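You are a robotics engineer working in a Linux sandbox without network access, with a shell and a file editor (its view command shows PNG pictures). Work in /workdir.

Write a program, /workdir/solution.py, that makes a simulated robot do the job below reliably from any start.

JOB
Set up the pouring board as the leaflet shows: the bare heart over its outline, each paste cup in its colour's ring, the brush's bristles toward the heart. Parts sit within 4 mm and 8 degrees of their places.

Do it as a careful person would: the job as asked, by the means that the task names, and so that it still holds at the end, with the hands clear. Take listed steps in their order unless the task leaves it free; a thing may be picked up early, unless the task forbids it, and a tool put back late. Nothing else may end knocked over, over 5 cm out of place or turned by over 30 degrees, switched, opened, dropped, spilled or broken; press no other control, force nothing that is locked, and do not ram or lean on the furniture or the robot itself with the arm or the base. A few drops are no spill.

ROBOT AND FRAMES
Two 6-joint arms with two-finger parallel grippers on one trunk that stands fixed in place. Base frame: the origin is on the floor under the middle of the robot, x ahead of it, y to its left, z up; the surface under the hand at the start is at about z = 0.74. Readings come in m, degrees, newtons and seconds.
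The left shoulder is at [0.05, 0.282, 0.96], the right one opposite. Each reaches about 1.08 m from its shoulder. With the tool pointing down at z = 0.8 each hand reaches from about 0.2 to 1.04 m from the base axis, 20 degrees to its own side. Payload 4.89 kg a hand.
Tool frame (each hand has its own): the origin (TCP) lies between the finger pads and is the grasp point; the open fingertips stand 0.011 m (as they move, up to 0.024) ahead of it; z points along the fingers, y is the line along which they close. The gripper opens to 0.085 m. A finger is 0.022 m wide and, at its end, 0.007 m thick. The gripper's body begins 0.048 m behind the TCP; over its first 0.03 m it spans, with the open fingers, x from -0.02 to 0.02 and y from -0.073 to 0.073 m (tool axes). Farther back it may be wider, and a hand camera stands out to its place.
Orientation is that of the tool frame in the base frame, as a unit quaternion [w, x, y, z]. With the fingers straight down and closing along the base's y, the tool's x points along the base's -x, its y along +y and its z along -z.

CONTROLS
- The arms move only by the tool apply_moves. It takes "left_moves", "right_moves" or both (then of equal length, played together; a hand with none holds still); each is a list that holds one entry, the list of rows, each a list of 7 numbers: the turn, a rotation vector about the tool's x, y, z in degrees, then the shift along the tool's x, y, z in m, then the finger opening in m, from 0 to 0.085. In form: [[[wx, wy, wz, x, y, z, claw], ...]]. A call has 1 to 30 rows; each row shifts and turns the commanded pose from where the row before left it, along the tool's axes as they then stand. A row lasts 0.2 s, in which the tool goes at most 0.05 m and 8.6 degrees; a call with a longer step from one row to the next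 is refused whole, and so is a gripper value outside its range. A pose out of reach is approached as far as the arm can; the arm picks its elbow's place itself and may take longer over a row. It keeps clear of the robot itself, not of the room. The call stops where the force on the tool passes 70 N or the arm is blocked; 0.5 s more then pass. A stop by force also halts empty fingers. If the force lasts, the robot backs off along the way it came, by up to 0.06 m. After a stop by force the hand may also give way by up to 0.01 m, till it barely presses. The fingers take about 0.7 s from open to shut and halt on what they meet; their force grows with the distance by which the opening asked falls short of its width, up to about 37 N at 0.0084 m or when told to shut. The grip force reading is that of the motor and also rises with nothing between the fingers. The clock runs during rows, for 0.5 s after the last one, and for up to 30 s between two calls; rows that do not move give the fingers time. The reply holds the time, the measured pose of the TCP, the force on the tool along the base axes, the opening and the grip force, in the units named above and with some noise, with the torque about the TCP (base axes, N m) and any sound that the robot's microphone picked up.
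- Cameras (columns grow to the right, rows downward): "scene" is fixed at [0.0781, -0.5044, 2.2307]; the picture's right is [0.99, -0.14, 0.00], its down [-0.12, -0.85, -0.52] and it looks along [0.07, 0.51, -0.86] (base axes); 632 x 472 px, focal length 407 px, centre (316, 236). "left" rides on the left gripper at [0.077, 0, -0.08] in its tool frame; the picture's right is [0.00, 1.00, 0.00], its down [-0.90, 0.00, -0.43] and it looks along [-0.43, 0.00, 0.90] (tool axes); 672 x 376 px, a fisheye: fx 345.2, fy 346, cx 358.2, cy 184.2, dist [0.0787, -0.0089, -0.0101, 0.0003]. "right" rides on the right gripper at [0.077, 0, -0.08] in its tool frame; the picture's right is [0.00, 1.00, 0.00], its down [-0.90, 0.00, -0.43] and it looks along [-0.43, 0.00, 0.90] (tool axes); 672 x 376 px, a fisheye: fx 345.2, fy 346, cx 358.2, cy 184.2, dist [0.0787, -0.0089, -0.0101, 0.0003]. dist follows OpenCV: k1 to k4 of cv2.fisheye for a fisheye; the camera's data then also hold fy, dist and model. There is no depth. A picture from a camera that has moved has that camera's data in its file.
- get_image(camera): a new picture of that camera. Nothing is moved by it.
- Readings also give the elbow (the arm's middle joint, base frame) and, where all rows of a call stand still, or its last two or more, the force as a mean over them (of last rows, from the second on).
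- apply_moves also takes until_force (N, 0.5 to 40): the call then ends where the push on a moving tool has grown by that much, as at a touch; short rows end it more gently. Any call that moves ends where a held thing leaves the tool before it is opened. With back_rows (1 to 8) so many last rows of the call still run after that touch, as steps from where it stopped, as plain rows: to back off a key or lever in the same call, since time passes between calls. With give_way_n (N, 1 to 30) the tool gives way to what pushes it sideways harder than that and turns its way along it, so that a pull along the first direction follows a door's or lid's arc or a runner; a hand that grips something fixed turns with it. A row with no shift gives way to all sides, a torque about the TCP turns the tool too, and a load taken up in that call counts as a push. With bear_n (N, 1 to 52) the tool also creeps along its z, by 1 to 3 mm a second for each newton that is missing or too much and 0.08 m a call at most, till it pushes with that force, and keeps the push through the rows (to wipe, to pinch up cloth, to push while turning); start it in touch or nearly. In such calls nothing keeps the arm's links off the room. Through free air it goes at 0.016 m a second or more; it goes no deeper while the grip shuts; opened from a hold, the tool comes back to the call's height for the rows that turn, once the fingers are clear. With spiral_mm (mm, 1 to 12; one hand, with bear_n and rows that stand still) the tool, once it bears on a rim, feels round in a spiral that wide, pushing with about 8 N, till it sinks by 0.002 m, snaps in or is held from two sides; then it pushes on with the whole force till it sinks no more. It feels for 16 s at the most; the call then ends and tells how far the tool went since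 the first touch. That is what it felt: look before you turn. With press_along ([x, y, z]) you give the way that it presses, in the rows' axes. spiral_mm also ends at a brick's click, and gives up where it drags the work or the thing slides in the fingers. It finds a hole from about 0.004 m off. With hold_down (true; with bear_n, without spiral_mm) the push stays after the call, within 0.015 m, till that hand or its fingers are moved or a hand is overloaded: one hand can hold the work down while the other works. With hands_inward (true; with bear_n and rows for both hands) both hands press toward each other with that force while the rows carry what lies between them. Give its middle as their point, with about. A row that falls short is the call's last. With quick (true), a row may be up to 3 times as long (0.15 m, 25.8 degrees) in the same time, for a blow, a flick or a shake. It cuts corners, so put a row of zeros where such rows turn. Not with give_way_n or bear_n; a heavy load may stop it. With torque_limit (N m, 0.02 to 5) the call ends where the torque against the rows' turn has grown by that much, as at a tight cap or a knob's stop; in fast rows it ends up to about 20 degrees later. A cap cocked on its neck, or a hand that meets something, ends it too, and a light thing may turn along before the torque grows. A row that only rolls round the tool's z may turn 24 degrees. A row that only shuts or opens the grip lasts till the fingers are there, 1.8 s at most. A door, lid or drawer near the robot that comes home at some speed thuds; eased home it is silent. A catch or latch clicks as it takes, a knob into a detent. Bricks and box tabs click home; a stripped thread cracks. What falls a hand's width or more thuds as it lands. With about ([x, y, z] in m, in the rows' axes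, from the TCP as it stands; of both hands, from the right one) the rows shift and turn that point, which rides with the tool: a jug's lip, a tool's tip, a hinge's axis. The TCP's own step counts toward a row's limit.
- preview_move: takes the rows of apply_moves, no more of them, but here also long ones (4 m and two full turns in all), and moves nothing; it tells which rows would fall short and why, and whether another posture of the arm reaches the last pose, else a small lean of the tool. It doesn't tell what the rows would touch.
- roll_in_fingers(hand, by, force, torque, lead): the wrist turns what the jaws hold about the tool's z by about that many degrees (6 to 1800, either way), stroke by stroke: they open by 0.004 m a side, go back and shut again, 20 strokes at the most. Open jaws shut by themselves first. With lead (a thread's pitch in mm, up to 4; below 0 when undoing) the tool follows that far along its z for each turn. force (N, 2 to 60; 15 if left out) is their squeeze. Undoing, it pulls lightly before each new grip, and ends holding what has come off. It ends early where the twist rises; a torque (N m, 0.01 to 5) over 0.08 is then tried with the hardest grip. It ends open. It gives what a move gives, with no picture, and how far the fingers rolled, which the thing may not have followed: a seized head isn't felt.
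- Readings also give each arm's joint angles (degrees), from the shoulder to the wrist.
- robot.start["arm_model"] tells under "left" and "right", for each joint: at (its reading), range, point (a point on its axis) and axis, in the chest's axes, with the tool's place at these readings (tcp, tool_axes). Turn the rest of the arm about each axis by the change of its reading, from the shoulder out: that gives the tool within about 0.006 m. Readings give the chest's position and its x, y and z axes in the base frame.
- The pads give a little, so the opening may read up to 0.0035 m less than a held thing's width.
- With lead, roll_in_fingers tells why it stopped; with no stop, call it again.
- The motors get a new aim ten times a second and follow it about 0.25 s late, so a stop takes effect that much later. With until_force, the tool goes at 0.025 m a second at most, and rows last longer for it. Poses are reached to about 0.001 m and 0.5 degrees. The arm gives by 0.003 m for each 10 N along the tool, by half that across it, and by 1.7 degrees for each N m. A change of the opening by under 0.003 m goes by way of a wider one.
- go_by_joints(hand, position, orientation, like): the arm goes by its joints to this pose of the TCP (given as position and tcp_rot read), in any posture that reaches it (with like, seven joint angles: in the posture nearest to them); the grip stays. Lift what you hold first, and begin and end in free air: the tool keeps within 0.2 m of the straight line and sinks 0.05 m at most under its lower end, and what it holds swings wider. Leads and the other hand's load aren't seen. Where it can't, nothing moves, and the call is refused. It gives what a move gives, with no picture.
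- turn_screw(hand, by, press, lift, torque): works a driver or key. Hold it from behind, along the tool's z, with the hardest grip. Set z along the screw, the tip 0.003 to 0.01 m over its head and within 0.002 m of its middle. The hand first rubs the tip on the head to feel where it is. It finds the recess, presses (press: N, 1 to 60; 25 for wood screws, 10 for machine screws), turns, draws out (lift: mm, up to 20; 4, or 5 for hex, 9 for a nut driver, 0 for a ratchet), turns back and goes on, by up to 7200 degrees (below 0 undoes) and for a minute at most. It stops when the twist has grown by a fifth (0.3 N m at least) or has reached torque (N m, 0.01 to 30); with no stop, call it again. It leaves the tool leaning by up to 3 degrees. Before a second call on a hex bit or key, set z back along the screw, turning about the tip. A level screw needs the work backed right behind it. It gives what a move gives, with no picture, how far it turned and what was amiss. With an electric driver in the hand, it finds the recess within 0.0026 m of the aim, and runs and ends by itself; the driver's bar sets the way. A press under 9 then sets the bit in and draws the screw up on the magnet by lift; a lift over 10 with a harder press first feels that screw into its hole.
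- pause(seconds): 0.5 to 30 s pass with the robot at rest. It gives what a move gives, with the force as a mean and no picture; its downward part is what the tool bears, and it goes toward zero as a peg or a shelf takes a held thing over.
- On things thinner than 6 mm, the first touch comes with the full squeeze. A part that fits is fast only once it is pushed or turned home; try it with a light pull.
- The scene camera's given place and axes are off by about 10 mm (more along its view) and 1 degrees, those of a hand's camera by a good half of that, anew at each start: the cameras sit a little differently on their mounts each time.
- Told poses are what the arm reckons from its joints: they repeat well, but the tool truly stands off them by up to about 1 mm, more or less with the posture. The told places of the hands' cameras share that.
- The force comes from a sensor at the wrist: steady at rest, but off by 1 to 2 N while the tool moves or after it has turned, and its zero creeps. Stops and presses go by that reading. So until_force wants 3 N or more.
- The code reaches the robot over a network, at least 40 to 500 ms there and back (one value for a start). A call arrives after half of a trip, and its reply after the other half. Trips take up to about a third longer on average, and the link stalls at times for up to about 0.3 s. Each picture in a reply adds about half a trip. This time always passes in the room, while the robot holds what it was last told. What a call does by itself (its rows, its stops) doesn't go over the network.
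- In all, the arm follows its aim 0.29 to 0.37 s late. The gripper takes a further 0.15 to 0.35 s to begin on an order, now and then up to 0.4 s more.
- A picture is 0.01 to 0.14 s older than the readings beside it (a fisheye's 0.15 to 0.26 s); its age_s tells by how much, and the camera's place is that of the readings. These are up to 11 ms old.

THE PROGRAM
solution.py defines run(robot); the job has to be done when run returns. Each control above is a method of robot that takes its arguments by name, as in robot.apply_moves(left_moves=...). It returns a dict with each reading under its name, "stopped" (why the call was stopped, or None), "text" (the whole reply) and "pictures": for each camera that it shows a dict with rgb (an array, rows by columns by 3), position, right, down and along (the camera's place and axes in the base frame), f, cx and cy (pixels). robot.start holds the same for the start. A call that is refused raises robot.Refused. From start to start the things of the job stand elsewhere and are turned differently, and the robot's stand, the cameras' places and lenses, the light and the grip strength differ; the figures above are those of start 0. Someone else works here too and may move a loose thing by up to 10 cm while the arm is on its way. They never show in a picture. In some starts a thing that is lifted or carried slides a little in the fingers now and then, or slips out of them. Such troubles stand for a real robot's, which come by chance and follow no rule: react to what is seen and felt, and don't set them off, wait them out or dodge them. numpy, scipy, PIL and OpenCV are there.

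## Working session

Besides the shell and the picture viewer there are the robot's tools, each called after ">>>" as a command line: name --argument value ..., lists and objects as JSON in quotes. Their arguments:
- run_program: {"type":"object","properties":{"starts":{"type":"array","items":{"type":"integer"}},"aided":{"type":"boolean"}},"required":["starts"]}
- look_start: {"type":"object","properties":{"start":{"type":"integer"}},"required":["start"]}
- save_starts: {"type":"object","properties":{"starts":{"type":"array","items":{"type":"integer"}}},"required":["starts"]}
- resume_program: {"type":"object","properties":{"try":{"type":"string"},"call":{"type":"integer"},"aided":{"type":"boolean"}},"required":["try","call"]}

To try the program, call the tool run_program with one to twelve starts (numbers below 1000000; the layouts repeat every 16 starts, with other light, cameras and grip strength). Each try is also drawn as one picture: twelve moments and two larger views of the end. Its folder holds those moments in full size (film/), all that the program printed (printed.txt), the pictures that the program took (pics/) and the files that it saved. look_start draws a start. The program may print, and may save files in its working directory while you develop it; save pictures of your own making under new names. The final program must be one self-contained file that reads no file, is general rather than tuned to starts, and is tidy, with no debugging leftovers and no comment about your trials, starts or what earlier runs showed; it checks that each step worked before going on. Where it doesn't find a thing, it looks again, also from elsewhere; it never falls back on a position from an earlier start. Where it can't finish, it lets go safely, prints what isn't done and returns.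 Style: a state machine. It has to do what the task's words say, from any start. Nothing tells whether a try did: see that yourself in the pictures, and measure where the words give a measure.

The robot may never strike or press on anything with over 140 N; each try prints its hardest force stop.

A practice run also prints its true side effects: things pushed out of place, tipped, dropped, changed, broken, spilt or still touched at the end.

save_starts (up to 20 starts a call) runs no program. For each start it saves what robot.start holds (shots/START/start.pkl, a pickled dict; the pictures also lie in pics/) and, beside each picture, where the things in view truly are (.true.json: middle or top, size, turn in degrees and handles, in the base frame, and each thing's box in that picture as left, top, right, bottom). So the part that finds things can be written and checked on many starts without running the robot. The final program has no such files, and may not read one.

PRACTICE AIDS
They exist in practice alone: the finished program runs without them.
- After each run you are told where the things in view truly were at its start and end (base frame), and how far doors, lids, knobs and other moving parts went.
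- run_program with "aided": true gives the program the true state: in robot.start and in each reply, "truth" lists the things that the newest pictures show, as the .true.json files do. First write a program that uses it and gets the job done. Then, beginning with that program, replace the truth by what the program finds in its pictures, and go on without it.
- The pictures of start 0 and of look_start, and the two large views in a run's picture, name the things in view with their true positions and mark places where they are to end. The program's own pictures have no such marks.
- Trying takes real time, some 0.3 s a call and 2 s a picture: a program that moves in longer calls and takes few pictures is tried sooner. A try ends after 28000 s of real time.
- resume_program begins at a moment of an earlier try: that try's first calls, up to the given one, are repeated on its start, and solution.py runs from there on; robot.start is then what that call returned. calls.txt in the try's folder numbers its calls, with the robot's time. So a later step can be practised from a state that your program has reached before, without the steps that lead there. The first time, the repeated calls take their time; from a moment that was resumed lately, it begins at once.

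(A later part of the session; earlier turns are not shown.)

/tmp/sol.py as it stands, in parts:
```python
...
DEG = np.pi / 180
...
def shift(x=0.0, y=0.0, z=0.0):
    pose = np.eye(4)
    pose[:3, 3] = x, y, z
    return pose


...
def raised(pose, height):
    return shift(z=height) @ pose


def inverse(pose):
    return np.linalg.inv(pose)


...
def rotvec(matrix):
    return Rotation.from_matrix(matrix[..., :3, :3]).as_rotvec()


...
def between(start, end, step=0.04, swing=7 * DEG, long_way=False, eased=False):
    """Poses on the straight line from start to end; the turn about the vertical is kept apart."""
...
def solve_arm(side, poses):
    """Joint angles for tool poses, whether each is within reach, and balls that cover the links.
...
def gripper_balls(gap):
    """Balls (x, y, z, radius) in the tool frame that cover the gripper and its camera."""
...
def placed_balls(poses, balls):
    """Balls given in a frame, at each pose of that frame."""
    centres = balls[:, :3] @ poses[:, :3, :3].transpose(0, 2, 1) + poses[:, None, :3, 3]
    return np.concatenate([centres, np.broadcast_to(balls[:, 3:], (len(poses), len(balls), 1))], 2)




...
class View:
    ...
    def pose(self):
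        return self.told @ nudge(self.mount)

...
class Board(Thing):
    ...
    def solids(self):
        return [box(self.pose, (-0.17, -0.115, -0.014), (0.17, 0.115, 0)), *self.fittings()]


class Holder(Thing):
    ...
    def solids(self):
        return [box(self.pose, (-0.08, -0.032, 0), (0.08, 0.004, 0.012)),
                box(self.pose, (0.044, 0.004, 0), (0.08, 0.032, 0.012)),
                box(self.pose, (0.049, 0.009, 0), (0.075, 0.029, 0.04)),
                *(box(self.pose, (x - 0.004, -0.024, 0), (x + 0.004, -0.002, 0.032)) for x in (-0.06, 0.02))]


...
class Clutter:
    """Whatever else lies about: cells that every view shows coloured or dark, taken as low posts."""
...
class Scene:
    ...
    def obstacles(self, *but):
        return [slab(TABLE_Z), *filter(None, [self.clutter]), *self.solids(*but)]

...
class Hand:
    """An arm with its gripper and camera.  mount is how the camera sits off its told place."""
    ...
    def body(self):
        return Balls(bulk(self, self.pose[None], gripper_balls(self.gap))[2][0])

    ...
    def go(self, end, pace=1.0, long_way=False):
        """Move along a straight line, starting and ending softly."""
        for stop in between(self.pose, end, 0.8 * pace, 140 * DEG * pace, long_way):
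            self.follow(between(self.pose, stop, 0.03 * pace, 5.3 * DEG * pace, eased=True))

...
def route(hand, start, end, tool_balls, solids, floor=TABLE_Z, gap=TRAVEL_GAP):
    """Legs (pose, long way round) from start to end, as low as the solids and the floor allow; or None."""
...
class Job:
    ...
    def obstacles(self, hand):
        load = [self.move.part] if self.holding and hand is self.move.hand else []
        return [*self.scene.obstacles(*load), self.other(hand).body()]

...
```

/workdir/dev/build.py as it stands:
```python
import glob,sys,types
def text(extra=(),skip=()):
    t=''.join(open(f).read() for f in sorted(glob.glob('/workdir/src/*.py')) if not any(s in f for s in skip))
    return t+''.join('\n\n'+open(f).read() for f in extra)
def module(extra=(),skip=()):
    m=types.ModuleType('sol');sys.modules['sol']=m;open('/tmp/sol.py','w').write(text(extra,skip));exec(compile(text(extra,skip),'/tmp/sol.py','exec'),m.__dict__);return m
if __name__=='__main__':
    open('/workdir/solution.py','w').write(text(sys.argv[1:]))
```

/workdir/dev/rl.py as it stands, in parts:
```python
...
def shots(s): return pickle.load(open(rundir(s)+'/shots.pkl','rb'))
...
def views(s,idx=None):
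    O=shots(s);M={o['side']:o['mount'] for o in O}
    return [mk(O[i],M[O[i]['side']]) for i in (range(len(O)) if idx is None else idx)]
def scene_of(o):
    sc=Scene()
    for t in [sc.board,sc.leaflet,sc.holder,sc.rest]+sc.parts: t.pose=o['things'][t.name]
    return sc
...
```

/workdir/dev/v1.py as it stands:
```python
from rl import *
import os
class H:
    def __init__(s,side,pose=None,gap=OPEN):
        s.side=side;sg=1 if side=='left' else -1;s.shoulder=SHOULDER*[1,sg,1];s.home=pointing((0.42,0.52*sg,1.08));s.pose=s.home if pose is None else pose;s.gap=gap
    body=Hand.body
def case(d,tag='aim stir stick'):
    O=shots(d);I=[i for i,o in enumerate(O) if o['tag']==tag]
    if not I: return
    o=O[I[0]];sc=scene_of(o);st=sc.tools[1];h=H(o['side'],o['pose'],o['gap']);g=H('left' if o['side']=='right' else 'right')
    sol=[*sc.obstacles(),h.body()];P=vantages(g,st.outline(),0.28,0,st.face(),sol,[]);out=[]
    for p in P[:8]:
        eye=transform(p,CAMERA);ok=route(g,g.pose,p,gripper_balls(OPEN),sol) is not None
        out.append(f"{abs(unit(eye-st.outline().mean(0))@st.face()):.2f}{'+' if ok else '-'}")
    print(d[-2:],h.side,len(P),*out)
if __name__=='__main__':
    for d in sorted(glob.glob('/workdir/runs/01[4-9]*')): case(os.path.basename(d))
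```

```bash
cd /workdir && sed -n 267,274p runs/021_start110/calls.txt; cat > /tmp/t.py <<'E'
import sys;sys.path.insert(0,'/workdir/dev')
from f7 import *
O=shots('021_start110');o=O[65];sc=scene_of(o);sc.clutter=Clutter(views('021_start110',range(16)),scene_of(O[16]).solids())
h=H('left',o['pose'],o['gap']);g=H('right')
L=route(h,h.pose,h.home,gripper_balls(h.gap),[*sc.obstacles(),g.body()]);print(h.pose[:3,3])
for P,lw in L: print(P[:3,3],lw,np.degrees(solve_arm('left',P[None])[0]))
open('/workdir/dev/probe2.py','w').write(f'''np.set_printoptions(precision=3,suppress=True,linewidth=200)
def run(robot):
    h=Hand(robot,'left');h.opening=h.gap;am=robot.apply_moves
    print(h.pose)
    class R:
        def apply_moves(s,**k):
            r=am(**k);print(len(k['left_moves'][0]),r['stopped'],r['text'][:420]);return r
    h.robot=R()
    for P,lw in {[(P.tolist(),lw) for P,lw in L]}:
        try: h.go(np.array(P),1.0,lw)
        except Trouble as e: print(e,h.pose,np.array(P));break
''')
E
cd dev; python /tmp/t.py; cd ..; python dev/build.py dev/probe2.py
```

```text
267 630.0 s apply_moves
268 630.0 s get_image
269 634.7 s apply_moves
270 636.8 s apply_moves
271 637.8 s apply_moves
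272 638.7 s apply_moves
273 639.6 s apply_moves
274 640.5 s apply_moves
[ 0.404 -0.115  0.804]
[0.323 0.012 1.08 ] False [[  65.798    2.478  120.14   138.983  148.454 -108.676]]
[0.42 0.52 1.08] False [[-36.541 -19.418 115.102  95.684  90.    -36.541]]
[0.42 0.52 1.08] False [[-36.541 -19.418 115.102  95.684  90.    -36.541]]
```

>>> resume_program --try "021_start110" --call 268

```text
start 110: the program ran to its end; ended at 645 s after 4 calls; force stops 0; side effects: none; picture: runs/024_start110/film.png
truly, at the start (base frame, m): pouring board middle [0.582, 0.098, 0.761], turned -4.0 degrees; small riser cup middle [0.659, -0.35, 0.76], turned -178.0 degrees; small riser cup middle [0.705, -0.242, 0.76], turned -6.0 degrees; small riser cup middle [0.474, -0.304, 0.76], turned 23.0 degrees; small riser cup middle [0.813, -0.277, 0.76], turned 79.0 degrees; bare plywood heart middle [0.714, 0.354, 0.775], turned -84.0 degrees; red paste cup middle [0.577, -0.129, 0.768], turned -20.0 degrees; gold paste cup middle [0.47, -0.212, 0.768], turned -11.0 degrees; silver paste cup middle [0.733, -0.325, 0.768], turned -85.0 degrees; alcohol dropper middle [0.768, -0.204, 0.789], turned 178.0 degrees; dabbing brush middle [0.473, 0.375, 0.768], turned -87.0 degrees; upright stir stick middle [0.509, 0.292, 0.809], turned -87.0 degrees; brush holder middle [0.487, 0.355, 0.76], turned -87.0 degrees; purple heart paperweight middle [0.573, -0.505, 0.748], turned -80.0 degrees; board rest middle [0.719, 0.354, 0.756], turned -92.0 degrees; pendant box middle [0.695, -0.505, 0.748], turned -97.0 degrees
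truly, at the end (base frame, m): pouring board middle [0.582, 0.098, 0.761], turned -4.0 degrees; small riser cup middle [0.475, 0.075, 0.774], turned -107.0 degrees; small riser cup middle [0.536, 0.07, 0.774], turned 15.0 degrees; small riser cup middle [0.476, -0.096, 0.76], turned 163.0 degrees; small riser cup middle [0.553, 0.137, 0.774], turned 110.0 degrees; bare plywood heart middle [0.714, 0.354, 0.775], turned -84.0 degrees; red paste cup middle [0.577, -0.129, 0.768], turned -20.0 degrees; gold paste cup middle [0.47, -0.212, 0.768], turned -11.0 degrees; silver paste cup middle [0.733, -0.325, 0.768], turned -85.0 degrees; alcohol dropper middle [0.768, -0.204, 0.789], turned 178.0 degrees; dabbing brush middle [0.473, 0.375, 0.768], turned -87.0 degrees; upright stir stick middle [0.509, 0.292, 0.809], turned -87.0 degrees; purple heart paperweight middle [0.573, -0.505, 0.748], turned -80.0 degrees; brush holder middle [0.487, 0.355, 0.76], turned -87.0 degrees; pink mailer left front ear middle [0.516, -0.673, 0.741], turned to -0.0 degrees (shut 90.0, open 0.0); pink mailer left inner wall middle [0.595, -0.599, 0.741], turned to -0.0 degrees (shut 90.0, open 0.0)
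truly, parts that move: pink mailer left front ear turns from 90 (shut) to 0 (open) degrees: -0 at the start, -0 to -0 on the way, -0 at the end; pink mailer left inner wall turns from 90 (shut) to 0 (open) degrees: -0 at the start, -0 to -0 on the way, -0 at the end; pink mailer left wall top turns from 90 (shut) to 0 (open) degrees: -0 at the start, -0 to -0 on the way, -0 at the end
[[ 0.483  0.251  0.839  0.404]
 [ 0.13  -0.968  0.215 -0.115]
 [ 0.866  0.005 -0.5    0.804]
 [ 0.     0.     0.     1.   ]]
12 None time_s: 633.2
left_position: [0.3223, 0.0106, 1.0808]
left_tcp_rot: [-0.061, 0.859, 0.111, 0.496]
left_wrist_force: [0.1, -0.3, -0.7]
left_moment: [0.03, -0.07, 0.01]
left_finger_gap: 0.0648
left_finger_force: 0.1
left_joint angles: [65.9, 2.5, 0.0, 120.0, 138.8, 148.6, -108.6]
left_elbow: [0.0611, 0.4, 1.3851]
right_position: [0.42, -0.5203, 1.0799]
right_tcp_rot: [-0.003, 0.001, 1.0, 0.001]
right_wrist_force: [-2.3
23 None time_s: 638.5
left_position: [0.3704, 0.2656, 1.0811]
left_tcp_rot: [-0.196, 0.636, 0.726, 0.173]
left_wrist_force: [0.4, 2.0, 0.0]
left_moment: [-0.12, 0.02, -0.01]
left_finger_gap: 0.0648
left_finger_force: 0.1
left_joint angles: [21.9, -10.7, 0.0, 109.5, 83.0, 116.1, -56.9]
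left_elbow: [-0.0159, 0.4432, 1.3778]
right_position: [0.42, -0.5203, 1.0799]
right_tcp_rot: [-0.003, 0.001, 1.0, 0.001]
right_wrist_force: [-
23 None time_s: 643.8
left_position: [0.421, 0.5197, 1.0802]
left_tcp_rot: [0.002, 0.003, 1.0, 0.0]
left_wrist_force: [-0.6, 4.2, 0.0]
left_moment: [-0.23, -0.06, -0.09]
left_finger_gap: 0.0648
left_finger_force: 0.0
left_joint angles: [-36.5, -19.4, 0.0, 115.1, 95.8, 89.9, -36.8]
left_elbow: [-0.049, 0.33, 1.361]
right_position: [0.42, -0.5203, 1.0799]
right_tcp_rot: [-0.003, 0.001, 1.0, 0.001]
right_wrist_force: [-2.1, -0.
2 None time_s: 645.0
left_position: [0.4199, 0.5206, 1.0799]
left_tcp_rot: [-0.003, -0.002, 1.0, -0.001]
left_wrist_force: [-0.4, 4.3, -0.3]
left_moment: [-0.24, -0.03, -0.09]
left_finger_gap: 0.0648
left_finger_force: 0.0
left_joint angles: [-36.6, -19.2, 0.0, 114.9, 95.3, 90.1, -36.3]
left_elbow: [-0.0481, 0.3311, 1.3608]
right_position: [0.42, -0.5204, 1.0799]
right_tcp_rot: [-0.003, 0.001, 1.0, 0.001]
right_wrist_force:
```

```bash
cd /workdir && cat > dev/probe2.py <<'E'
np.set_printoptions(precision=3,suppress=True,linewidth=200)
def run(robot):
    print(robot.start['text'][:800])
    h=Hand(robot,'left');print(h.pose,np.degrees(solve_arm('left',h.pose[None])[0]))
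    for goal in (shift(-0.08,0.127,0)@h.pose,raised(h.pose,0.1),h.home):
        P=between(h.pose,goal,0.04);rows=[]
        for a,b in zip([h.pose,*P],P[:30]):
            c=inverse(a)@b;rows.append([float(v) for v in (*rotvec(c)/DEG,*c[:3,3],h.opening)])
        print(robot.preview_move(left_moves=[rows])['text'][:400])
E
python dev/build.py dev/probe2.py
```

```text
(no output)
```

>>> resume_program --try "021_start110" --call 269

```text
start 110: the program ran to its end; ended at 635 s after 3 calls; force stops 0; side effects: none; picture: runs/025_start110/film.png
truly, at the start (base frame, m): pouring board middle [0.582, 0.098, 0.761], turned -4.0 degrees; small riser cup middle [0.659, -0.35, 0.76], turned -178.0 degrees; small riser cup middle [0.705, -0.242, 0.76], turned -6.0 degrees; small riser cup middle [0.474, -0.304, 0.76], turned 23.0 degrees; small riser cup middle [0.813, -0.277, 0.76], turned 79.0 degrees; bare plywood heart middle [0.714, 0.354, 0.775], turned -84.0 degrees; red paste cup middle [0.577, -0.129, 0.768], turned -20.0 degrees; gold paste cup middle [0.47, -0.212, 0.768], turned -11.0 degrees; silver paste cup middle [0.733, -0.325, 0.768], turned -85.0 degrees; alcohol dropper middle [0.768, -0.204, 0.789], turned 178.0 degrees; dabbing brush middle [0.473, 0.375, 0.768], turned -87.0 degrees; upright stir stick middle [0.509, 0.292, 0.809], turned -87.0 degrees; brush holder middle [0.487, 0.355, 0.76], turned -87.0 degrees; purple heart paperweight middle [0.573, -0.505, 0.748], turned -80.0 degrees; board rest middle [0.719, 0.354, 0.756], turned -92.0 degrees; pendant box middle [0.695, -0.505, 0.748], turned -97.0 degrees
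truly, at the end (base frame, m): pouring board middle [0.582, 0.098, 0.761], turned -4.0 degrees; small riser cup middle [0.475, 0.075, 0.774], turned -107.0 degrees; small riser cup middle [0.536, 0.07, 0.774], turned 15.0 degrees; small riser cup middle [0.476, -0.096, 0.76], turned 163.0 degrees; small riser cup middle [0.553, 0.137, 0.774], turned 110.0 degrees; bare plywood heart middle [0.714, 0.354, 0.775], turned -84.0 degrees; red paste cup middle [0.577, -0.129, 0.768], turned -20.0 degrees; gold paste cup middle [0.47, -0.212, 0.768], turned -11.0 degrees; silver paste cup middle [0.733, -0.325, 0.768], turned -85.0 degrees; alcohol dropper middle [0.768, -0.204, 0.789], turned 178.0 degrees; dabbing brush middle [0.473, 0.375, 0.768], turned -87.0 degrees; upright stir stick middle [0.509, 0.292, 0.809], turned -87.0 degrees; purple heart paperweight middle [0.573, -0.505, 0.748], turned -80.0 degrees; pink mailer left front ear middle [0.516, -0.673, 0.741], turned to -0.0 degrees (shut 90.0, open 0.0); pink mailer left inner wall middle [0.595, -0.599, 0.741], turned to -0.0 degrees (shut 90.0, open 0.0); pink mailer left wall top middle [0.595, -0.63, 0.741], turned to -0.0 degrees (shut 90.0, open 0.0)
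truly, parts that move: pink mailer left front ear turns from 90 (shut) to 0 (open) degrees: -0 at the start, -0 to -0 on the way, -0 at the end; pink mailer left inner wall turns from 90 (shut) to 0 (open) degrees: -0 at the start, -0 to -0 on the way, -0 at the end; pink mailer left wall top turns from 90 (shut) to 0 (open) degrees: -0 at the start, -0 to -0 on the way, -0 at the end
time_s: 634.7
left_position: [0.3297, -0.0006, 1.0557]
left_tcp_rot: [-0.065, 0.858, 0.111, 0.497]
left_wrist_force: [0.5, -0.2, -1.0]
left_moment: [0.05, -0.09, 0.01]
left_finger_gap: 0.0648
left_finger_force: 0.1
left_joint angles: [65.7, 6.6, 0.0, 120.0, 142.6, 148.8, -108.6]
left_elbow: [0.0741, 0.373, 1.382]
left hand out of reach, approached as far as the arm can: row 9 (row 9: the arm would meet the robot's body; short by 0.004 m and 0.0 degrees)
right_position: [0.4199, -0.5202, 1.0799]
right_tcp_rot: [-0.003, 0.001, 1.0, 0.001]
right_wrist_force: [-2.0, -0.9, -0.9]
right_moment: [0.22, -0.39, -0.01]
right_finger_gap: 0.0624
right_finger_force: 0.0
right_joint angles: [-36.5, -19.2, 0.0, 114.9, 95.4, 90.1, -36.4]
right_elbow: [-0.0481, -0.331, 1.361]
left joints allow a turn about 
[[ 0.481  0.255  0.839  0.33 ]
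 [ 0.126 -0.967  0.222 -0.001]
 [ 0.868 -0.001 -0.497  1.056]
 [ 0.     0.     0.     1.   ]] [[  65.744    6.608  119.969  142.531  148.848 -108.551]]
left hand would fall short: row 1, 2, 3, 4 (row 1: the arm would meet the robot's body; short by 0.038 m and 0.0 degrees; another posture of the arm reaches the last pose)
left hand would fall short: row 1, 2, 3 (row 1: the arm would meet the robot's body; short by 0.032 m and 0.0 degrees; another posture of the arm reaches the last pose)
every row is in reach
```

```bash
cd /workdir && grep -l 'fell short\|no clear way' runs/0[12]*/printed.txt; cat > /tmp/t.py <<'E'
import sys;sys.path.insert(0,'/workdir/dev')
from f7 import *
P=np.array([[0.481,0.255,0.839,0.33],[0.126,-0.967,0.222,-0.001],[0.868,-0.001,-0.497,1.056],[0,0,0,1]])
def gaps(side,P):
    b=np.concatenate([solve_arm(side,P[None])[2],placed_balls(P[None],gripper_balls(0.06))],1)[0];return np.hypot(b[:,0],b[:,1])-b[:,3],b
g,b=gaps('left',P);print(g[:17],b[g.argmin()])
R=[]
for d in sorted(glob.glob('/workdir/runs/01[79]*')):
    for o in shots(os.path.basename(d)):
        g,b=gaps(o['side'],o['pose']);R.append((round(g.min(),3),int(g.argmin()),o['tag'][:8]))
R.sort();print(R[:12],len(R),np.percentile([r[0] for r in R],[1,5,20,50]))
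E
cd dev; python /tmp/t.py
```

```text
runs/012_start33/printed.txt
runs/013_start42/printed.txt
runs/014_start58/printed.txt
runs/015_start67/printed.txt
runs/015_start72/printed.txt
runs/017_start92/printed.txt
runs/021_start110/printed.txt
[0.18  0.182 0.192 0.21  0.245 0.205 0.135 0.09  0.048 0.048 0.063 0.091 0.075 0.245 0.234 0.222 0.259] [0.091 0.024 1.151 0.047]
[(np.float64(0.045), 15, 'check dr'), (np.float64(0.058), 14, 'approach'), (np.float64(0.058), 14, 'approach'), (np.float64(0.058), 14, 'approach'), (np.float64(0.061), 15, 'calibrat'), (np.float64(0.065), 14, 'check dr'), (np.float64(0.065), 15, 'check si'), (np.float64(0.069), 15, 'approach'), (np.float64(0.074), 14, 'aim drop'), (np.float64(0.078), 15, 'calibrat'), (np.float64(0.079), 14, 'approach'), (np.float64(0.08), 15, 'calibrat')] 1654 [0.085 0.128 0.157 0.192]
```

```bash
cd /workdir && grep 'fell short\|no clear way' runs/01[2-7]*/printed.txt | sort | uniq -c; grep -v SOUND runs/021_start111/log.txt | tail -32 | cut -c1-170 | grep -v '^recover\|^inspect'; echo; grep -v SOUND runs/021_start113/log.txt | grep -A14 'DROP riser cup 2' | cut -c1-170
```

```text
      1 runs/012_start33/printed.txt:CARRY: the left arm fell short (stopped in row 14 (left hand): the held thing left the tool; the commanded pose is now the measured one)
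      1 runs/013_start42/printed.txt:CARRY: the left arm fell short (stopped in row 1 (left hand): the held thing left the tool; the commanded pose is now the measured one)
      1 runs/014_start58/printed.txt:CARRY: the right arm fell short (stopped in row 11 (right hand): the held thing left the tool; the commanded pose is now the measured one)
      3 runs/015_start67/printed.txt:AIM: the right arm fell short (out of reach)
      1 runs/015_start72/printed.txt:CARRY: the left arm fell short (stopped in row 8 (left hand): the held thing left the tool; the commanded pose is now the measured one)
      1 runs/017_start92/printed.txt:AIM: the right arm has no clear way
plan c643 v150 t1661 cpu0 stir stick left lean 0,0 cost 0.6  from [0.661 0.247 0.752]
  approach c652 v153 t1674 cpu0 err [-1.4  1.2 -0. ] tilt 0.1/2 yaw -1.2 1.00/0.67/0.1mm/1.8 1.00/0.66/0.2mm/1.1 1.00/0.66/0.1mm/1.5
  grasp c654 v153 t1678 cpu0 gap 0.002
DROP stir stick from [0.609 0.144 0.823]
!! carry c658 v153 Trouble('the stir stick has slipped out of the fingers') err [-1.4  1.2 -0. ] tilt 0.1/2 yaw -1.2
search c674 v159 t1743 cpu37 3 views stir stick at [0.58  0.201 0.741] err [-0.2 -0.3 -1. ] tilt 90.8/90 yaw -179.5
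plan c686 v161 t1787 cpu0 stir stick right lean 17,72 cost 2.1  from [0.58  0.201 0.741]
  approach c698 v164 t1812 cpu0 err [-0.6 -0.1 -1. ] tilt 90.8/90 yaw -179.5 1.00/1.00/0.4mm/0.0 1.00/0.91/0.4mm/0.0 0.98/0.84/0.5mm/0.0
   STOP stopped in row 2 (right hand): the force on the tool passed its limit at 70 N (the readings are from after the stop); the commanded pose is now the measured one 
!! grasp c700 v164 Trouble('the fingers did not shut on the stir stick') err [-0.6 -0.1 -1. ] tilt 90.8/90 yaw -179.5
search c718 v170 t1880 cpu33 3 views stir stick at [0.563 0.187 0.742] err [ 0.4 -0.8 -0.6] tilt 91.2/90 yaw 179.8
plan c718 v170 t1880 cpu0 stir stick left lean 19,72 cost 2.8  from [0.563 0.187 0.742]
  approach c727 v173 t1904 cpu0 err [ 0.4 -0.8 -0.6] tilt 91.2/90 yaw 179.7 0.97/1.00/0.0mm/0.0 1.00/0.94/0.3mm/0.1 1.00/0.84/0.3mm/0.1
!! grasp c729 v173 Trouble('the fingers did not shut on the stir stick') err [ 0.4 -0.8 -0.6] tilt 91.2/90 yaw 179.7
search c745 v179 t1958 cpu24 3 views stir stick at [0.561 0.188 0.741] err [-0.4 -1.1 -0.8] tilt 90.9/90 yaw 179.8
plan c745 v179 t1958 cpu0 stir stick left lean 27,62 cost 3.0  from [0.561 0.188 0.741]
  approach c753 v182 t1978 cpu0 err [-0.5 -1.5 -0.8] tilt 90.9/90 yaw 179.6 0.98/1.00/0.4mm/0.2 0.96/1.00/0.3mm/0.1 0.94/1.00/2.4mm/0.2
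  grasp c756 v182 t1985 cpu0 gap 0.0097
   STOP stopped in row 25 (left hand): the held thing left the tool; the commanded pose is now the measured one 
!! carry c759 v182 Trouble('the left arm stopped in row 25 (left hand): the held thing left the tool; the commanded pose is now the measured one') err [-0.5 -1.5 -0.8] ti
search c778 v188 t2059 cpu23 3 views stir stick at [0.795 0.031 0.755] err [ 0.5  0.2 -1.2] tilt 91.0/90 yaw -0.5
SKIP stuck stir stick
plan c790 v190 t2097 cpu1 
plan c790 v190 t2097 cpu0 
  finish c803 v192 t2134 cpu0 

DROP riser cup 2 from [0.803 0.123 0.844]
!! carry c113 v31 Trouble('the riser cup 2 has slipped out of the fingers') err [-0.  -0.4  0. ] tilt 0.0/0
recover c115 v31 t267 cpu0 
SKIP lost riser cup 2
search c242 v67 t776 cpu581 21 views riser cup 2 at [0.  0.  0.3] err [-619.  219. -440.] tilt 0.0/0
plan c242 v67 t776 cpu1 riser cup 3 right lean 15,15 cost 0.5  from [ 0.861 -0.254  0.74 ]
  approach c251 v70 t822 cpu0 err [-1.2 -0.1  0. ] tilt 0.0/0 0.86/1.00/0.2mm/0.0 0.89/1.00/0.5mm/0.0 0.91/1.00/1.0mm/0.0
  grasp c253 v70 t826 cpu0 gap 0.0451
  aim c257 v71 t835 cpu0 err [-2.5 -1.8  1.4] tilt 0.1/22 B[-0.3  0.3] 0.43/0.62/4.7mm/0.0
  set_down c261 v71 t841 cpu0  feel True [ 0.5  0.1 14.4]
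  aim c262 v72 t841 cpu0 err [-3.1 -1.3  0.7] tilt 0.3/21 B[-0.3  0.4] 0.34/0.71/19.6mm/0.0
  set_down c266 v72 t848 cpu0  feel True [ 0.6 -0.1 11.4]
  aim c267 v73 t848 cpu0 err [-2.6 -1.7  1.5] tilt 0.2/18 B[0.2 0.3] 0.31/0.62/10.7mm/0.0
  set_down c271 v73 t854 cpu0  feel True [ 1.1  1.  10.2]
  aim c272 v74 t854 cpu0 err [-3.  -1.2  1.6] tilt 0.3/18 B[-0.2  0.3] 0.31/0.62/10.4mm/0.0
```

```bash
cd /workdir; wc -l src/*.py; cat src/00_head.py src/10_geometry.py src/20_arm.py
```

```text
   34 src/00_head.py
   83 src/10_geometry.py
  157 src/20_arm.py
   87 src/30_view.py
  336 src/35_edges.py
  515 src/40_things.py
  177 src/45_scene.py
   75 src/55_hand.py
  143 src/60_plan.py
  376 src/70_job.py
 1983 total
"""Set up the pouring board in the leaflet's order.

Four riser cups go over the discs, the heart onto the risers, the paste cups and the dropper into
their rings, the brush onto its rests and the stir stick into its slot.

Things are found in the hand cameras by their shapes and colours.  Each grasp and each path is
checked against the arm's reach and against what was seen on the table.  Lengths are in metres and
angles in radians unless a name says otherwise; a pose is a 4 x 4 matrix in the base frame.
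"""
from collections import Counter
from contextlib import suppress
from dataclasses import dataclass, field
from enum import Enum, auto
from itertools import product

import cv2
import numpy as np
from scipy.spatial.distance import cdist
from scipy.spatial.transform import Rotation

DEG = np.pi / 180
UP = np.array([0.0, 0.0, 1.0])
TABLE_Z = 0.74
OPEN = 0.085


class Trouble(Exception):
    """A step did not go as meant; the state machine decides how to go on."""


class OutOfReach(Trouble):
    """An arm could not get to a pose, though it met nothing."""


# ---------------------------------------------------------------------------------------------
# Poses
# ---------------------------------------------------------------------------------------------

def shift(x=0.0, y=0.0, z=0.0):
    pose = np.eye(4)
    pose[:3, 3] = x, y, z
    return pose


def turn(x=0.0, y=0.0, z=0.0):
    """The pose of a rotation vector."""
    pose = np.eye(4)
    pose[:3, :3] = Rotation.from_rotvec([x, y, z]).as_matrix()
    return pose


def level(x, y, z, yaw=0.0):
    return shift(x, y, z) @ turn(z=yaw)


def pointing(point, heading=0.0, lean=0.0):
    """A tool pose with the fingers down, swung forward by lean; heading 0 has the camera behind."""
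    return level(*point, heading) @ turn(y=-lean) @ np.diag([-1.0, 1.0, -1.0, 1.0])


def raised(pose, height):
    return shift(z=height) @ pose


def inverse(pose):
    return np.linalg.inv(pose)


def transform(pose, points):
    return np.asarray(points) @ pose[:3, :3].T + pose[:3, 3]


def unit(vectors):
    return vectors / (np.linalg.norm(vectors, axis=-1, keepdims=True) + 1e-12)


def wrap(angle):
    return (angle + np.pi) % (2 * np.pi) - np.pi


def yaw_of(pose):
    return np.arctan2(pose[1, 0], pose[0, 0])


def apart(a, b):
    """The level distance between two poses."""
    return float(np.linalg.norm(a[:2, 3] - b[:2, 3]))


def rotvec(matrix):
    return Rotation.from_matrix(matrix[..., :3, :3]).as_rotvec()


def close(a, b, distance, angle):
    change = inverse(a) @ b
    return np.linalg.norm(change[:3, 3]) < distance and np.linalg.norm(rotvec(change)) < angle


def between(start, end, step=0.04, swing=7 * DEG, long_way=False, eased=False):
    """Poses on the straight line from start to end; the turn about the vertical is kept apart."""
    _, _, twist, scalar = Rotation.from_matrix(end[:3, :3] @ start[:3, :3].T).as_quat()
    yaw = wrap(2 * np.arctan2(twist, scalar))
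    if long_way:
        yaw -= np.copysign(2 * np.pi, yaw)
    tilt = rotvec(start[:3, :3].T @ turn(z=-yaw)[:3, :3] @ end[:3, :3])
    travel = end[:3, 3] - start[:3, 3]
    count = int(max(np.linalg.norm(travel) / step, (abs(yaw) + np.linalg.norm(tilt)) / swing)) + 1
    part = np.arange(1, count + 1)[:, None] / count
    if eased:
        part = (1 - np.cos(np.pi * part)) / 2
    poses = np.tile(np.eye(4), (count, 1, 1))
    poses[:, :3, :3] = (Rotation.from_rotvec(part * yaw * UP).as_matrix() @ start[:3, :3]
                        @ Rotation.from_rotvec(part * tilt).as_matrix())
    poses[:, :3, 3] = start[:3, 3] + part * travel
    return poses


# ---------------------------------------------------------------------------------------------
# The arm's reach and bulk
# ---------------------------------------------------------------------------------------------

SHOULDER = np.array([0.06, 0.42, 0.96])
UPPER_ARM, FOREARM, UPPER_ASIDE, WRIST_ASIDE, WRIST_LINK, HAND_LENGTH = 0.425, 0.392, 0.138, 0.134, 0.1, 0.242
JOINT_RANGE = np.array([[-165, 165], [-90, 108], [12, 150], [-61, 268], [9, 165], [-170, 170]]) * DEG


def solve_arm(side, poses):
    """Joint angles for tool poses, whether each is within reach, and balls that cover the links.

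    The right arm is the mirror image of the left one.
    """
    mirror = np.array([1.0, 1.0 if side == "left" else -1.0, 1.0])
    tool_x, tool_z, tcp = (poses[:, :3, k] * mirror for k in (0, 2, 3))
    centre = tcp - HAND_LENGTH * tool_z
    offset = centre - SHOULDER
    radius = np.maximum(np.hypot(offset[:, 0], offset[:, 1]), 1.5 * WRIST_ASIDE)
    q1 = -np.arctan2(offset[:, 1], offset[:, 0]) - np.arcsin(WRIST_ASIDE / radius)
    ahead = np.stack([np.cos(q1), -np.sin(q1), 0 * q1], 1)
    aside = np.cross(UP, ahead)
    q5 = np.arccos(np.clip(-(tool_z * aside).sum(1), -1, 1))
    pitch = np.arctan2((tool_z * ahead).sum(1), -tool_z[:, 2])
    link = np.cos(pitch)[:, None] * ahead + np.sin(pitch)[:, None] * UP
    forearm_end = centre - WRIST_LINK * link + WRIST_ASIDE * aside
    out, up = ((forearm_end - SHOULDER) * ahead).sum(1), forearm_end[:, 2] - SHOULDER[2]
    bend = (out ** 2 + up ** 2 - UPPER_ARM ** 2 - FOREARM ** 2) / (2 * UPPER_ARM * FOREARM)
    q3 = np.arccos(np.clip(bend, -1, 1))
    q2 = np.arctan2(out, up) - np.arctan2(FOREARM * np.sin(q3), UPPER_ARM + FOREARM * np.cos(q3))
    q4 = wrap(pitch + q2 + q3 - 100 * DEG) + 100 * DEG
    q6 = np.arctan2((tool_x * np.cross(tool_z, link)).sum(1), -(tool_x * link).sum(1))
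    joints = np.stack([q1, q2, q3, q4, q5, q6], 1)
    reached = ((joints > JOINT_RANGE[:, 0]) & (joints < JOINT_RANGE[:, 1])).all(1)
    reached &= radius > 0.25

    elbow = SHOULDER + UPPER_ARM * (np.sin(q2)[:, None] * ahead + np.cos(q2)[:, None] * UP)
    centres = [forearm_end + part * (elbow - forearm_end) for part in (0, 0.12, 0.25, 0.4, 0.6)]
    centres += [forearm_end + across * aside for across in (0.025, -0.045, -0.09)]
    centres += [centre - back * link for back in (0.125, 0.09, 0.045, 0)] + [centre - 0.025 * tool_z]
    upper = [SHOULDER + part * (elbow - SHOULDER) - UPPER_ASIDE * aside for part in (0.5, 0.75, 1)]
    upper += [elbow + 0.1 * (forearm_end - elbow)]
    radii = np.tile([[0.047]] * len(centres) + [[0.1]] * len(upper), (len(poses), 1, 1))
    balls = np.concatenate([np.stack(centres + upper, 1) * mirror, radii], 2)
    return joints, reached, balls


def fingertip(gap):
    """How far the fingertips stand ahead of the TCP at this opening."""
    return float(np.interp(gap, [0, 0.02, 0.04, 0.06, 0.075, 0.085],
                           [0.0245, 0.0242, 0.0226, 0.0192, 0.0148, 0.011]))


def gripper_balls(gap):
    """Balls (x, y, z, radius) in the tool frame that cover the gripper and its camera."""
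    half, tip = gap / 2, fingertip(gap)
    joint = np.array([half + 0.025, tip - 0.048])
    knuckle = np.array([0.0555 + 0.1 * gap, -0.061 - 0.28 * gap])
    finger = [(x, half + 0.004, tip - 0.0035, 0.004) for x in (-0.008, 0, 0.008)]
    for x in (-1, 1):
        finger += [(x * 0.0055, half + 0.0065, tip - back, 0.0068) for back in (0.012, 0.022, 0.032)]
        finger += [(x * 0.009, half + 0.01, tip - 0.043, 0.008)]
        finger += [(x * 0.007, *(joint + part * (knuckle - joint)), 0.008)
                   for part in (0, 0.33, 0.67, 1)]
    finger += [(0, 0.017, -0.064, 0.017), (0, 0.024, -0.085, 0.021)]
    body = [(0, 0, -back, 0.041) for back in (0.125, 0.15, 0.175, 0.2)]
    body += [(0.083, 0, -0.098, 0.022), (0.052, 0, -0.112, 0.012), (-0.04, 0, -0.1, 0.027)]
    return np.vstack([finger, np.array(finger) * [1, -1, 1, 1], body])


# ---------------------------------------------------------------------------------------------
# Solids to keep clear of
# ---------------------------------------------------------------------------------------------

class Convex:
    """The space behind some planes, each given by a point and its outward normal."""

    def __init__(self, pose, planes, centre=(0, 0, 0), extent=np.inf):
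        points, normals = (np.array(column, float) for column in zip(*planes))
        self.normals = unit(normals) @ pose[:3, :3].T
        self.offsets = (transform(pose, points) * self.normals).sum(1)
        self.centre, self.extent = transform(pose, centre), extent

    def distance(self, points):
        return (points @ self.normals.T - self.offsets).max(-1)


class Cone:
    """A cut cone along the z axis of a pose, between two heights."""

    def __init__(self, pose, x, y, heights, radii):
        self.centre, self.axes = transform(pose, (x, y, np.mean(heights))), pose[:3, :3]
        self.half = (heights[1] - heights[0]) / 2
        self.radii = radii
        self.extent = np.hypot(self.half, max(radii))

    def distance(self, points):
        offset = (points - self.centre) @ self.axes
        radius = np.interp(offset[..., 2], (-self.half, self.half), self.radii)
        beside = np.hypot(offset[..., 0], offset[..., 1]) - radius
        beyond = abs(offset[..., 2]) - self.half
        return (np.hypot(np.maximum(beside, 0), np.maximum(beyond, 0))
                + np.minimum(np.maximum(beside, beyond), 0))


class Balls:
    """The space that some balls fill."""

    def __init__(self, balls):
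        self.balls, self.centre = balls, balls[:, :3].mean(0)
        self.extent = (np.linalg.norm(balls[:, :3] - self.centre, axis=1) + balls[:, 3]).max()

    def distance(self, points):
        return (cdist(points, self.balls[:, :3]) - self.balls[:, 3]).min(1)


def slab(height):
    return Convex(np.eye(4), [((0, 0, height), UP)])


def box(pose, low, high):
    planes = [(high, axis) for axis in np.eye(3)] + [(low, -axis) for axis in np.eye(3)]
    return Convex(pose, planes, np.add(low, high) / 2, np.linalg.norm(np.subtract(high, low)) / 2)


def clearance(balls, solids, limit=0.04):
    """For each set of balls (sets x balls x 4) the least gap to the solids, up to a limit."""
    points, radii = balls[..., :3].reshape(-1, 3), balls[..., 3].ravel()
    gaps = np.full(len(points), limit)
    for solid in solids:
        reach = solid.extent + radii + limit
        near = np.flatnonzero(((points - solid.centre) ** 2).sum(1) < reach ** 2)
        gaps[near] = np.minimum(gaps[near], solid.distance(points[near]) - radii[near])
    return gaps.reshape(balls.shape[:2]).min(1)


def point_balls(points):
    """Points, or sets of points, as sets of balls without size."""
    return np.pad(points.reshape(len(points), -1, 3), ((0, 0), (0, 0), (0, 1)))


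def room(point, solids):
    return clearance(point_balls(point[None]), solids)[0]


def in_sight(eye, points, solids):
    """Which points have none of the solids between them and the eye."""
    parts = 1 - np.geomspace(0.02, 0.9, 40)
    return clearance(point_balls(eye + parts[None, :, None] * (points - eye)[:, None]), solids, 0.001) > 0


def placed_balls(poses, balls):
    """Balls given in a frame, at each pose of that frame."""
    centres = balls[:, :3] @ poses[:, :3, :3].transpose(0, 2, 1) + poses[:, None, :3, 3]
    return np.concatenate([centres, np.broadcast_to(balls[:, 3:], (len(poses), len(balls), 1))], 2)
```

```bash
cd /workdir; cat src/55_hand.py src/60_plan.py
```

```text
# ---------------------------------------------------------------------------------------------
# A hand
# ---------------------------------------------------------------------------------------------

CAMERA, CAMERA_TILT = np.array([0.077, 0, -0.08]), 25.5 * DEG


class Hand:
    """An arm with its gripper and camera.  mount is how the camera sits off its told place."""

    def __init__(self, robot, side):
        self.robot, self.side = robot, side
        sign = 1 if side == "left" else -1
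        self.shoulder = SHOULDER * [1, sign, 1]
        self.home = pointing((0.42, 0.52 * sign, 1.08))
        self.mount, self.opening = np.zeros(6), OPEN
        self.read(robot.start)

    def read(self, reply):
        scalar, *vector = reply[f"{self.side}_tcp_rot"]
        self.pose = shift(*reply[f"{self.side}_position"])
        self.pose[:3, :3] = Rotation.from_quat([*vector, scalar]).as_matrix()
        self.joints = np.delete(reply[f"{self.side}_joint angles"], 2) * DEG
        self.gap = reply[f"{self.side}_finger_gap"]

    def look(self, *screens):
        return View(self.robot.get_image(camera=self.side)["pictures"][self.side], self, screens)

    def body(self):
        return Balls(bulk(self, self.pose[None], gripper_balls(self.gap))[2][0])

    def holds(self, width):
        """Whether the shut fingers have halted on something of about that width."""
        return max(self.opening + 0.001, width - 0.006) < self.gap < width + 0.005

    def play(self, poses, **options):
        """Go through the poses, row by row; return why the call stopped early, or None."""
        for first in range(0, len(poses), 30):
            chunk, rows = poses[first:first + 30], []
            for start, end in zip([self.pose, *chunk], chunk):
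                change = inverse(start) @ end
                rows.append([float(value) for value in (*rotvec(change) / DEG, *change[:3, 3], self.opening)])
            reply = self.robot.apply_moves(**{f"{self.side}_moves": [rows]}, **options)
            self.read(reply)
            if reply["stopped"]:
                return reply["stopped"]
        return None

    def follow(self, poses):
        """Go through the poses and make sure of having arrived."""
        stopped = self.play([*poses, poses[-1]])
        if stopped:
            raise Trouble(f"the {self.side} arm {stopped}")
        if not close(self.pose, poses[-1], 0.006, 3 * DEG):
            raise OutOfReach(f"the {self.side} arm fell short")

    def go(self, end, pace=1.0, long_way=False):
        """Move along a straight line, starting and ending softly."""
        for stop in between(self.pose, end, 0.8 * pace, 140 * DEG * pace, long_way):
            self.follow(between(self.pose, stop, 0.03 * pace, 5.3 * DEG * pace, eased=True))

    def feel(self, end, step=0.004):
        """Move slowly along a straight line till the tool meets something; return whether it did."""
        return bool(self.play(between(self.pose, end, step), until_force=3))

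    def seek_hole(self, width):
        """Feel round for the hole under what the hand holds, and push it in."""
        self.play([self.pose] * 2, bear_n=6, spiral_mm=1000 * width, press_along=(-UP @ self.pose[:3, :3]).tolist())

    def grip(self, opening):
        if abs(opening - self.opening) > 0.002:
            self.opening = float(np.clip(opening, 0, OPEN))
            self.play([self.pose] * 2)


# ---------------------------------------------------------------------------------------------
# Planning
# ---------------------------------------------------------------------------------------------

NEAR_GAP, TRAVEL_GAP = 0.002, 0.02


def bulk(hand, poses, tool_balls):
    """Joint angles, reach and the balls of arm, gripper and load at each pose."""
    joints, reached, arm = solve_arm(hand.side, poses)
    return joints, reached, np.concatenate([arm, placed_balls(poses, tool_balls)], 1)


def laden_balls(part, grip):
    """The balls of the gripper and of the part in it, in the tool frame."""
    return np.vstack([gripper_balls(grip.width), placed_balls(inverse(grip.pose)[None], part.balls())[0]])


def strain(joints):
    """How awkward joint angles are: near a limit, stretched out or near the wrist's lock."""
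    room = np.minimum(joints - JOINT_RANGE[:, 0], JOINT_RANGE[:, 1] - joints).min(-1)
    return np.maximum(0, 1 - room / (20 * DEG)) ** 2


def spread(steps, step=0.02):
    """The (pose, opening) steps with more of them in between."""
    dense = [steps[0]]
    for (start, was), (end, gap) in zip(steps, steps[1:]):
        poses = between(start, end, step)
        dense += zip(poses, np.linspace(was, gap, len(poses) + 1)[1:])
    return dense


def staleness(part, stance):
    """How like a stance is to those that have been tried on the part before."""
    return sum(np.exp(-(np.linalg.norm(rotvec(inverse(pose) @ stance.grasp)) / (25 * DEG)) ** 2)
               for pose in part.tried if apart(pose, stance.grasp) < 0.03)


def rate_stances(hand, part, pose, grip, taking, solids):
    """The stances at which this hand can take or leave the part, cheapest first."""
    stances, rated = part.stances(pose, grip, taking), []
    if not stances:
        return []
    lifted = np.array([raised(stance.grasp, part.lift) for stance in stances])
    joints, reached, balls = bulk(hand, lifted, laden_balls(part, grip))
    # A part may touch its neighbours where it is taken, and graze them on its way up.
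    aloft = clearance(balls, solids) + 0.007 * taking
    for k in np.flatnonzero(reached & (aloft > NEAR_GAP)):
        stance = stances[k]
        poses, gaps = zip(*spread(stance.approach), *stance.tilting)
        path, reached, arm = solve_arm(hand.side, np.array(poses))
        if not reached.all():
            continue
        tool = np.array([placed_balls(pose[None], gripper_balls(gap))[0] for pose, gap in zip(poses, gaps)])
        gap = min(clearance(np.concatenate([arm, tool], 1), solids).min(), aloft[k])
        if gap > NEAR_GAP:
            stance.cost += strain(path).max() + 3 * max(0, 1 - gap / 0.014) ** 2 + 0.5 * staleness(part, stance)
            stance.joints = joints[k]
            rated.append(stance)
    return sorted(rated, key=lambda stance: stance.cost)


def route(hand, start, end, tool_balls, solids, floor=TABLE_Z, gap=TRAVEL_GAP):
    """Legs (pose, long way round) from start to end, as low as the solids and the floor allow; or None."""
    def gap_along(poses, more=()):
        joints, reached, balls = bulk(hand, poses, tool_balls)
        smooth = reached.all() and abs(np.diff(joints, axis=0)).max(initial=0) < 20 * DEG
        return clearance(balls, [*solids, *more]).min() if smooth else -np.inf

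    def room_at(*poses):
        return min(clearance(bulk(hand, np.array(poses), tool_balls)[2], solids).min(), gap)

    def climbs(pose, height):
        """Poses at that height that can be reached from pose, straight up or drawn in."""
        inward = np.append(unit(hand.shoulder[:2] - pose[:2, 3]), 0)
        tops = [shift(*(pull * inward + (height - pose[2, 3]) * UP)) @ pose for pull in (0, 0.06, 0.15)]
        return [top for top in tops if gap_along(between(pose, top, 0.015)) > room_at(pose) - 0.004]

    if apart(start, end) < 0.03:
        if gap_along(np.r_[[start], between(start, end, 0.01, 3 * DEG)]) > room_at(start, end) - 0.002:
            return [(end, False)]
    for rise in (0, 0.015, 0.03, 0.05, 0.08, 0.12, 0.17, 0.24):
        height = max(start[2, 3], end[2, 3]) + rise
        for first, last, long_way in product(climbs(start, height), climbs(end, height), (False, True)):
            if gap_along(np.r_[[first], between(first, last, 0.02, 4 * DEG, long_way)], [slab(floor)]) > gap:
                return [(first, False), (last, long_way), (end, False)]
    return None


@dataclass
class Move:
    """How a hand brings a part to a target; seat is None where that is only a stop on the way."""
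    hand: Hand
    part: Part
    grip: Grip
    take: Stance
    leave: Stance
    target: np.ndarray
    seat: np.ndarray = None

    def cost(self):
        return (self.grip.cost + self.take.cost + self.leave.cost
                + 0.08 * abs(self.take.joints - self.leave.joints).sum()
                + 0.03 * abs(self.take.joints - self.hand.joints).sum())


def best_move(hands, part, source, target, solids):
    """The easiest move of a part from source to target, or None."""
    moves = []
    for hand, grip in product(hands, part.fallen_grips() if part.lies(source) else part.grips()):
        takes = rate_stances(hand, part, source, grip, True, solids)
        leaves = rate_stances(hand, part, target, grip, False, solids) if takes else []
        moves += [Move(hand, part, grip, take, leave, target) for take, leave in product(takes[:12], leaves[:12])]
    for move in sorted(moves, key=Move.cost)[:25]:
        ends = (raised(stance.grasp, part.lift) for stance in (move.take, move.leave))
        if route(move.hand, *ends, laden_balls(part, move.grip), solids):
            return move
    return None


def vantages(hand, points, distance, swing, face, solids, unknown):
    """Tool poses from which the camera sees most of the points, about swing off the arm's own bearing.

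    Where a face is given, they look along that direction or against it as nearly as they can.
    """
    target = points.mean(0)
    bearing = np.arctan2(*(target - hand.shoulder)[1::-1]) + swing
    asides = np.arange(-50, 51, 25) if face is None else np.arange(-120, 121, 20)
    poses, costs = [], []
    for aside, pitch, back in product(asides * DEG, np.array([15, 30, 45, 55]) * DEG, (0, 0.06, 0.12)):
        pose = pointing(target, bearing + aside, pitch - CAMERA_TILT)
        gaze = pose[:3, :3] @ (-np.sin(CAMERA_TILT), 0, np.cos(CAMERA_TILT))
        eye = target - distance * gaze - back * np.append(unit((target - hand.shoulder)[:2]), 0)
        pose[:3, 3] = eye - pose[:3, :3] @ CAMERA
        poses.append(pose)
        askew = abs(aside) + pitch if face is None else 0.3 * abs(aside) + 9 * max(0, 0.75 - abs(unit(eye - target) @ face))
        costs.append(askew + 6 * back + 4 * (1 - in_sight(eye, points, solids).mean()))
    joints, reached, balls = bulk(hand, np.array(poses), gripper_balls(OPEN))
    usable = reached & (clearance(balls, [*solids, *unknown]) > TRAVEL_GAP)
    return [poses[k] for k in np.argsort(costs + strain(joints)) if usable[k]]
```

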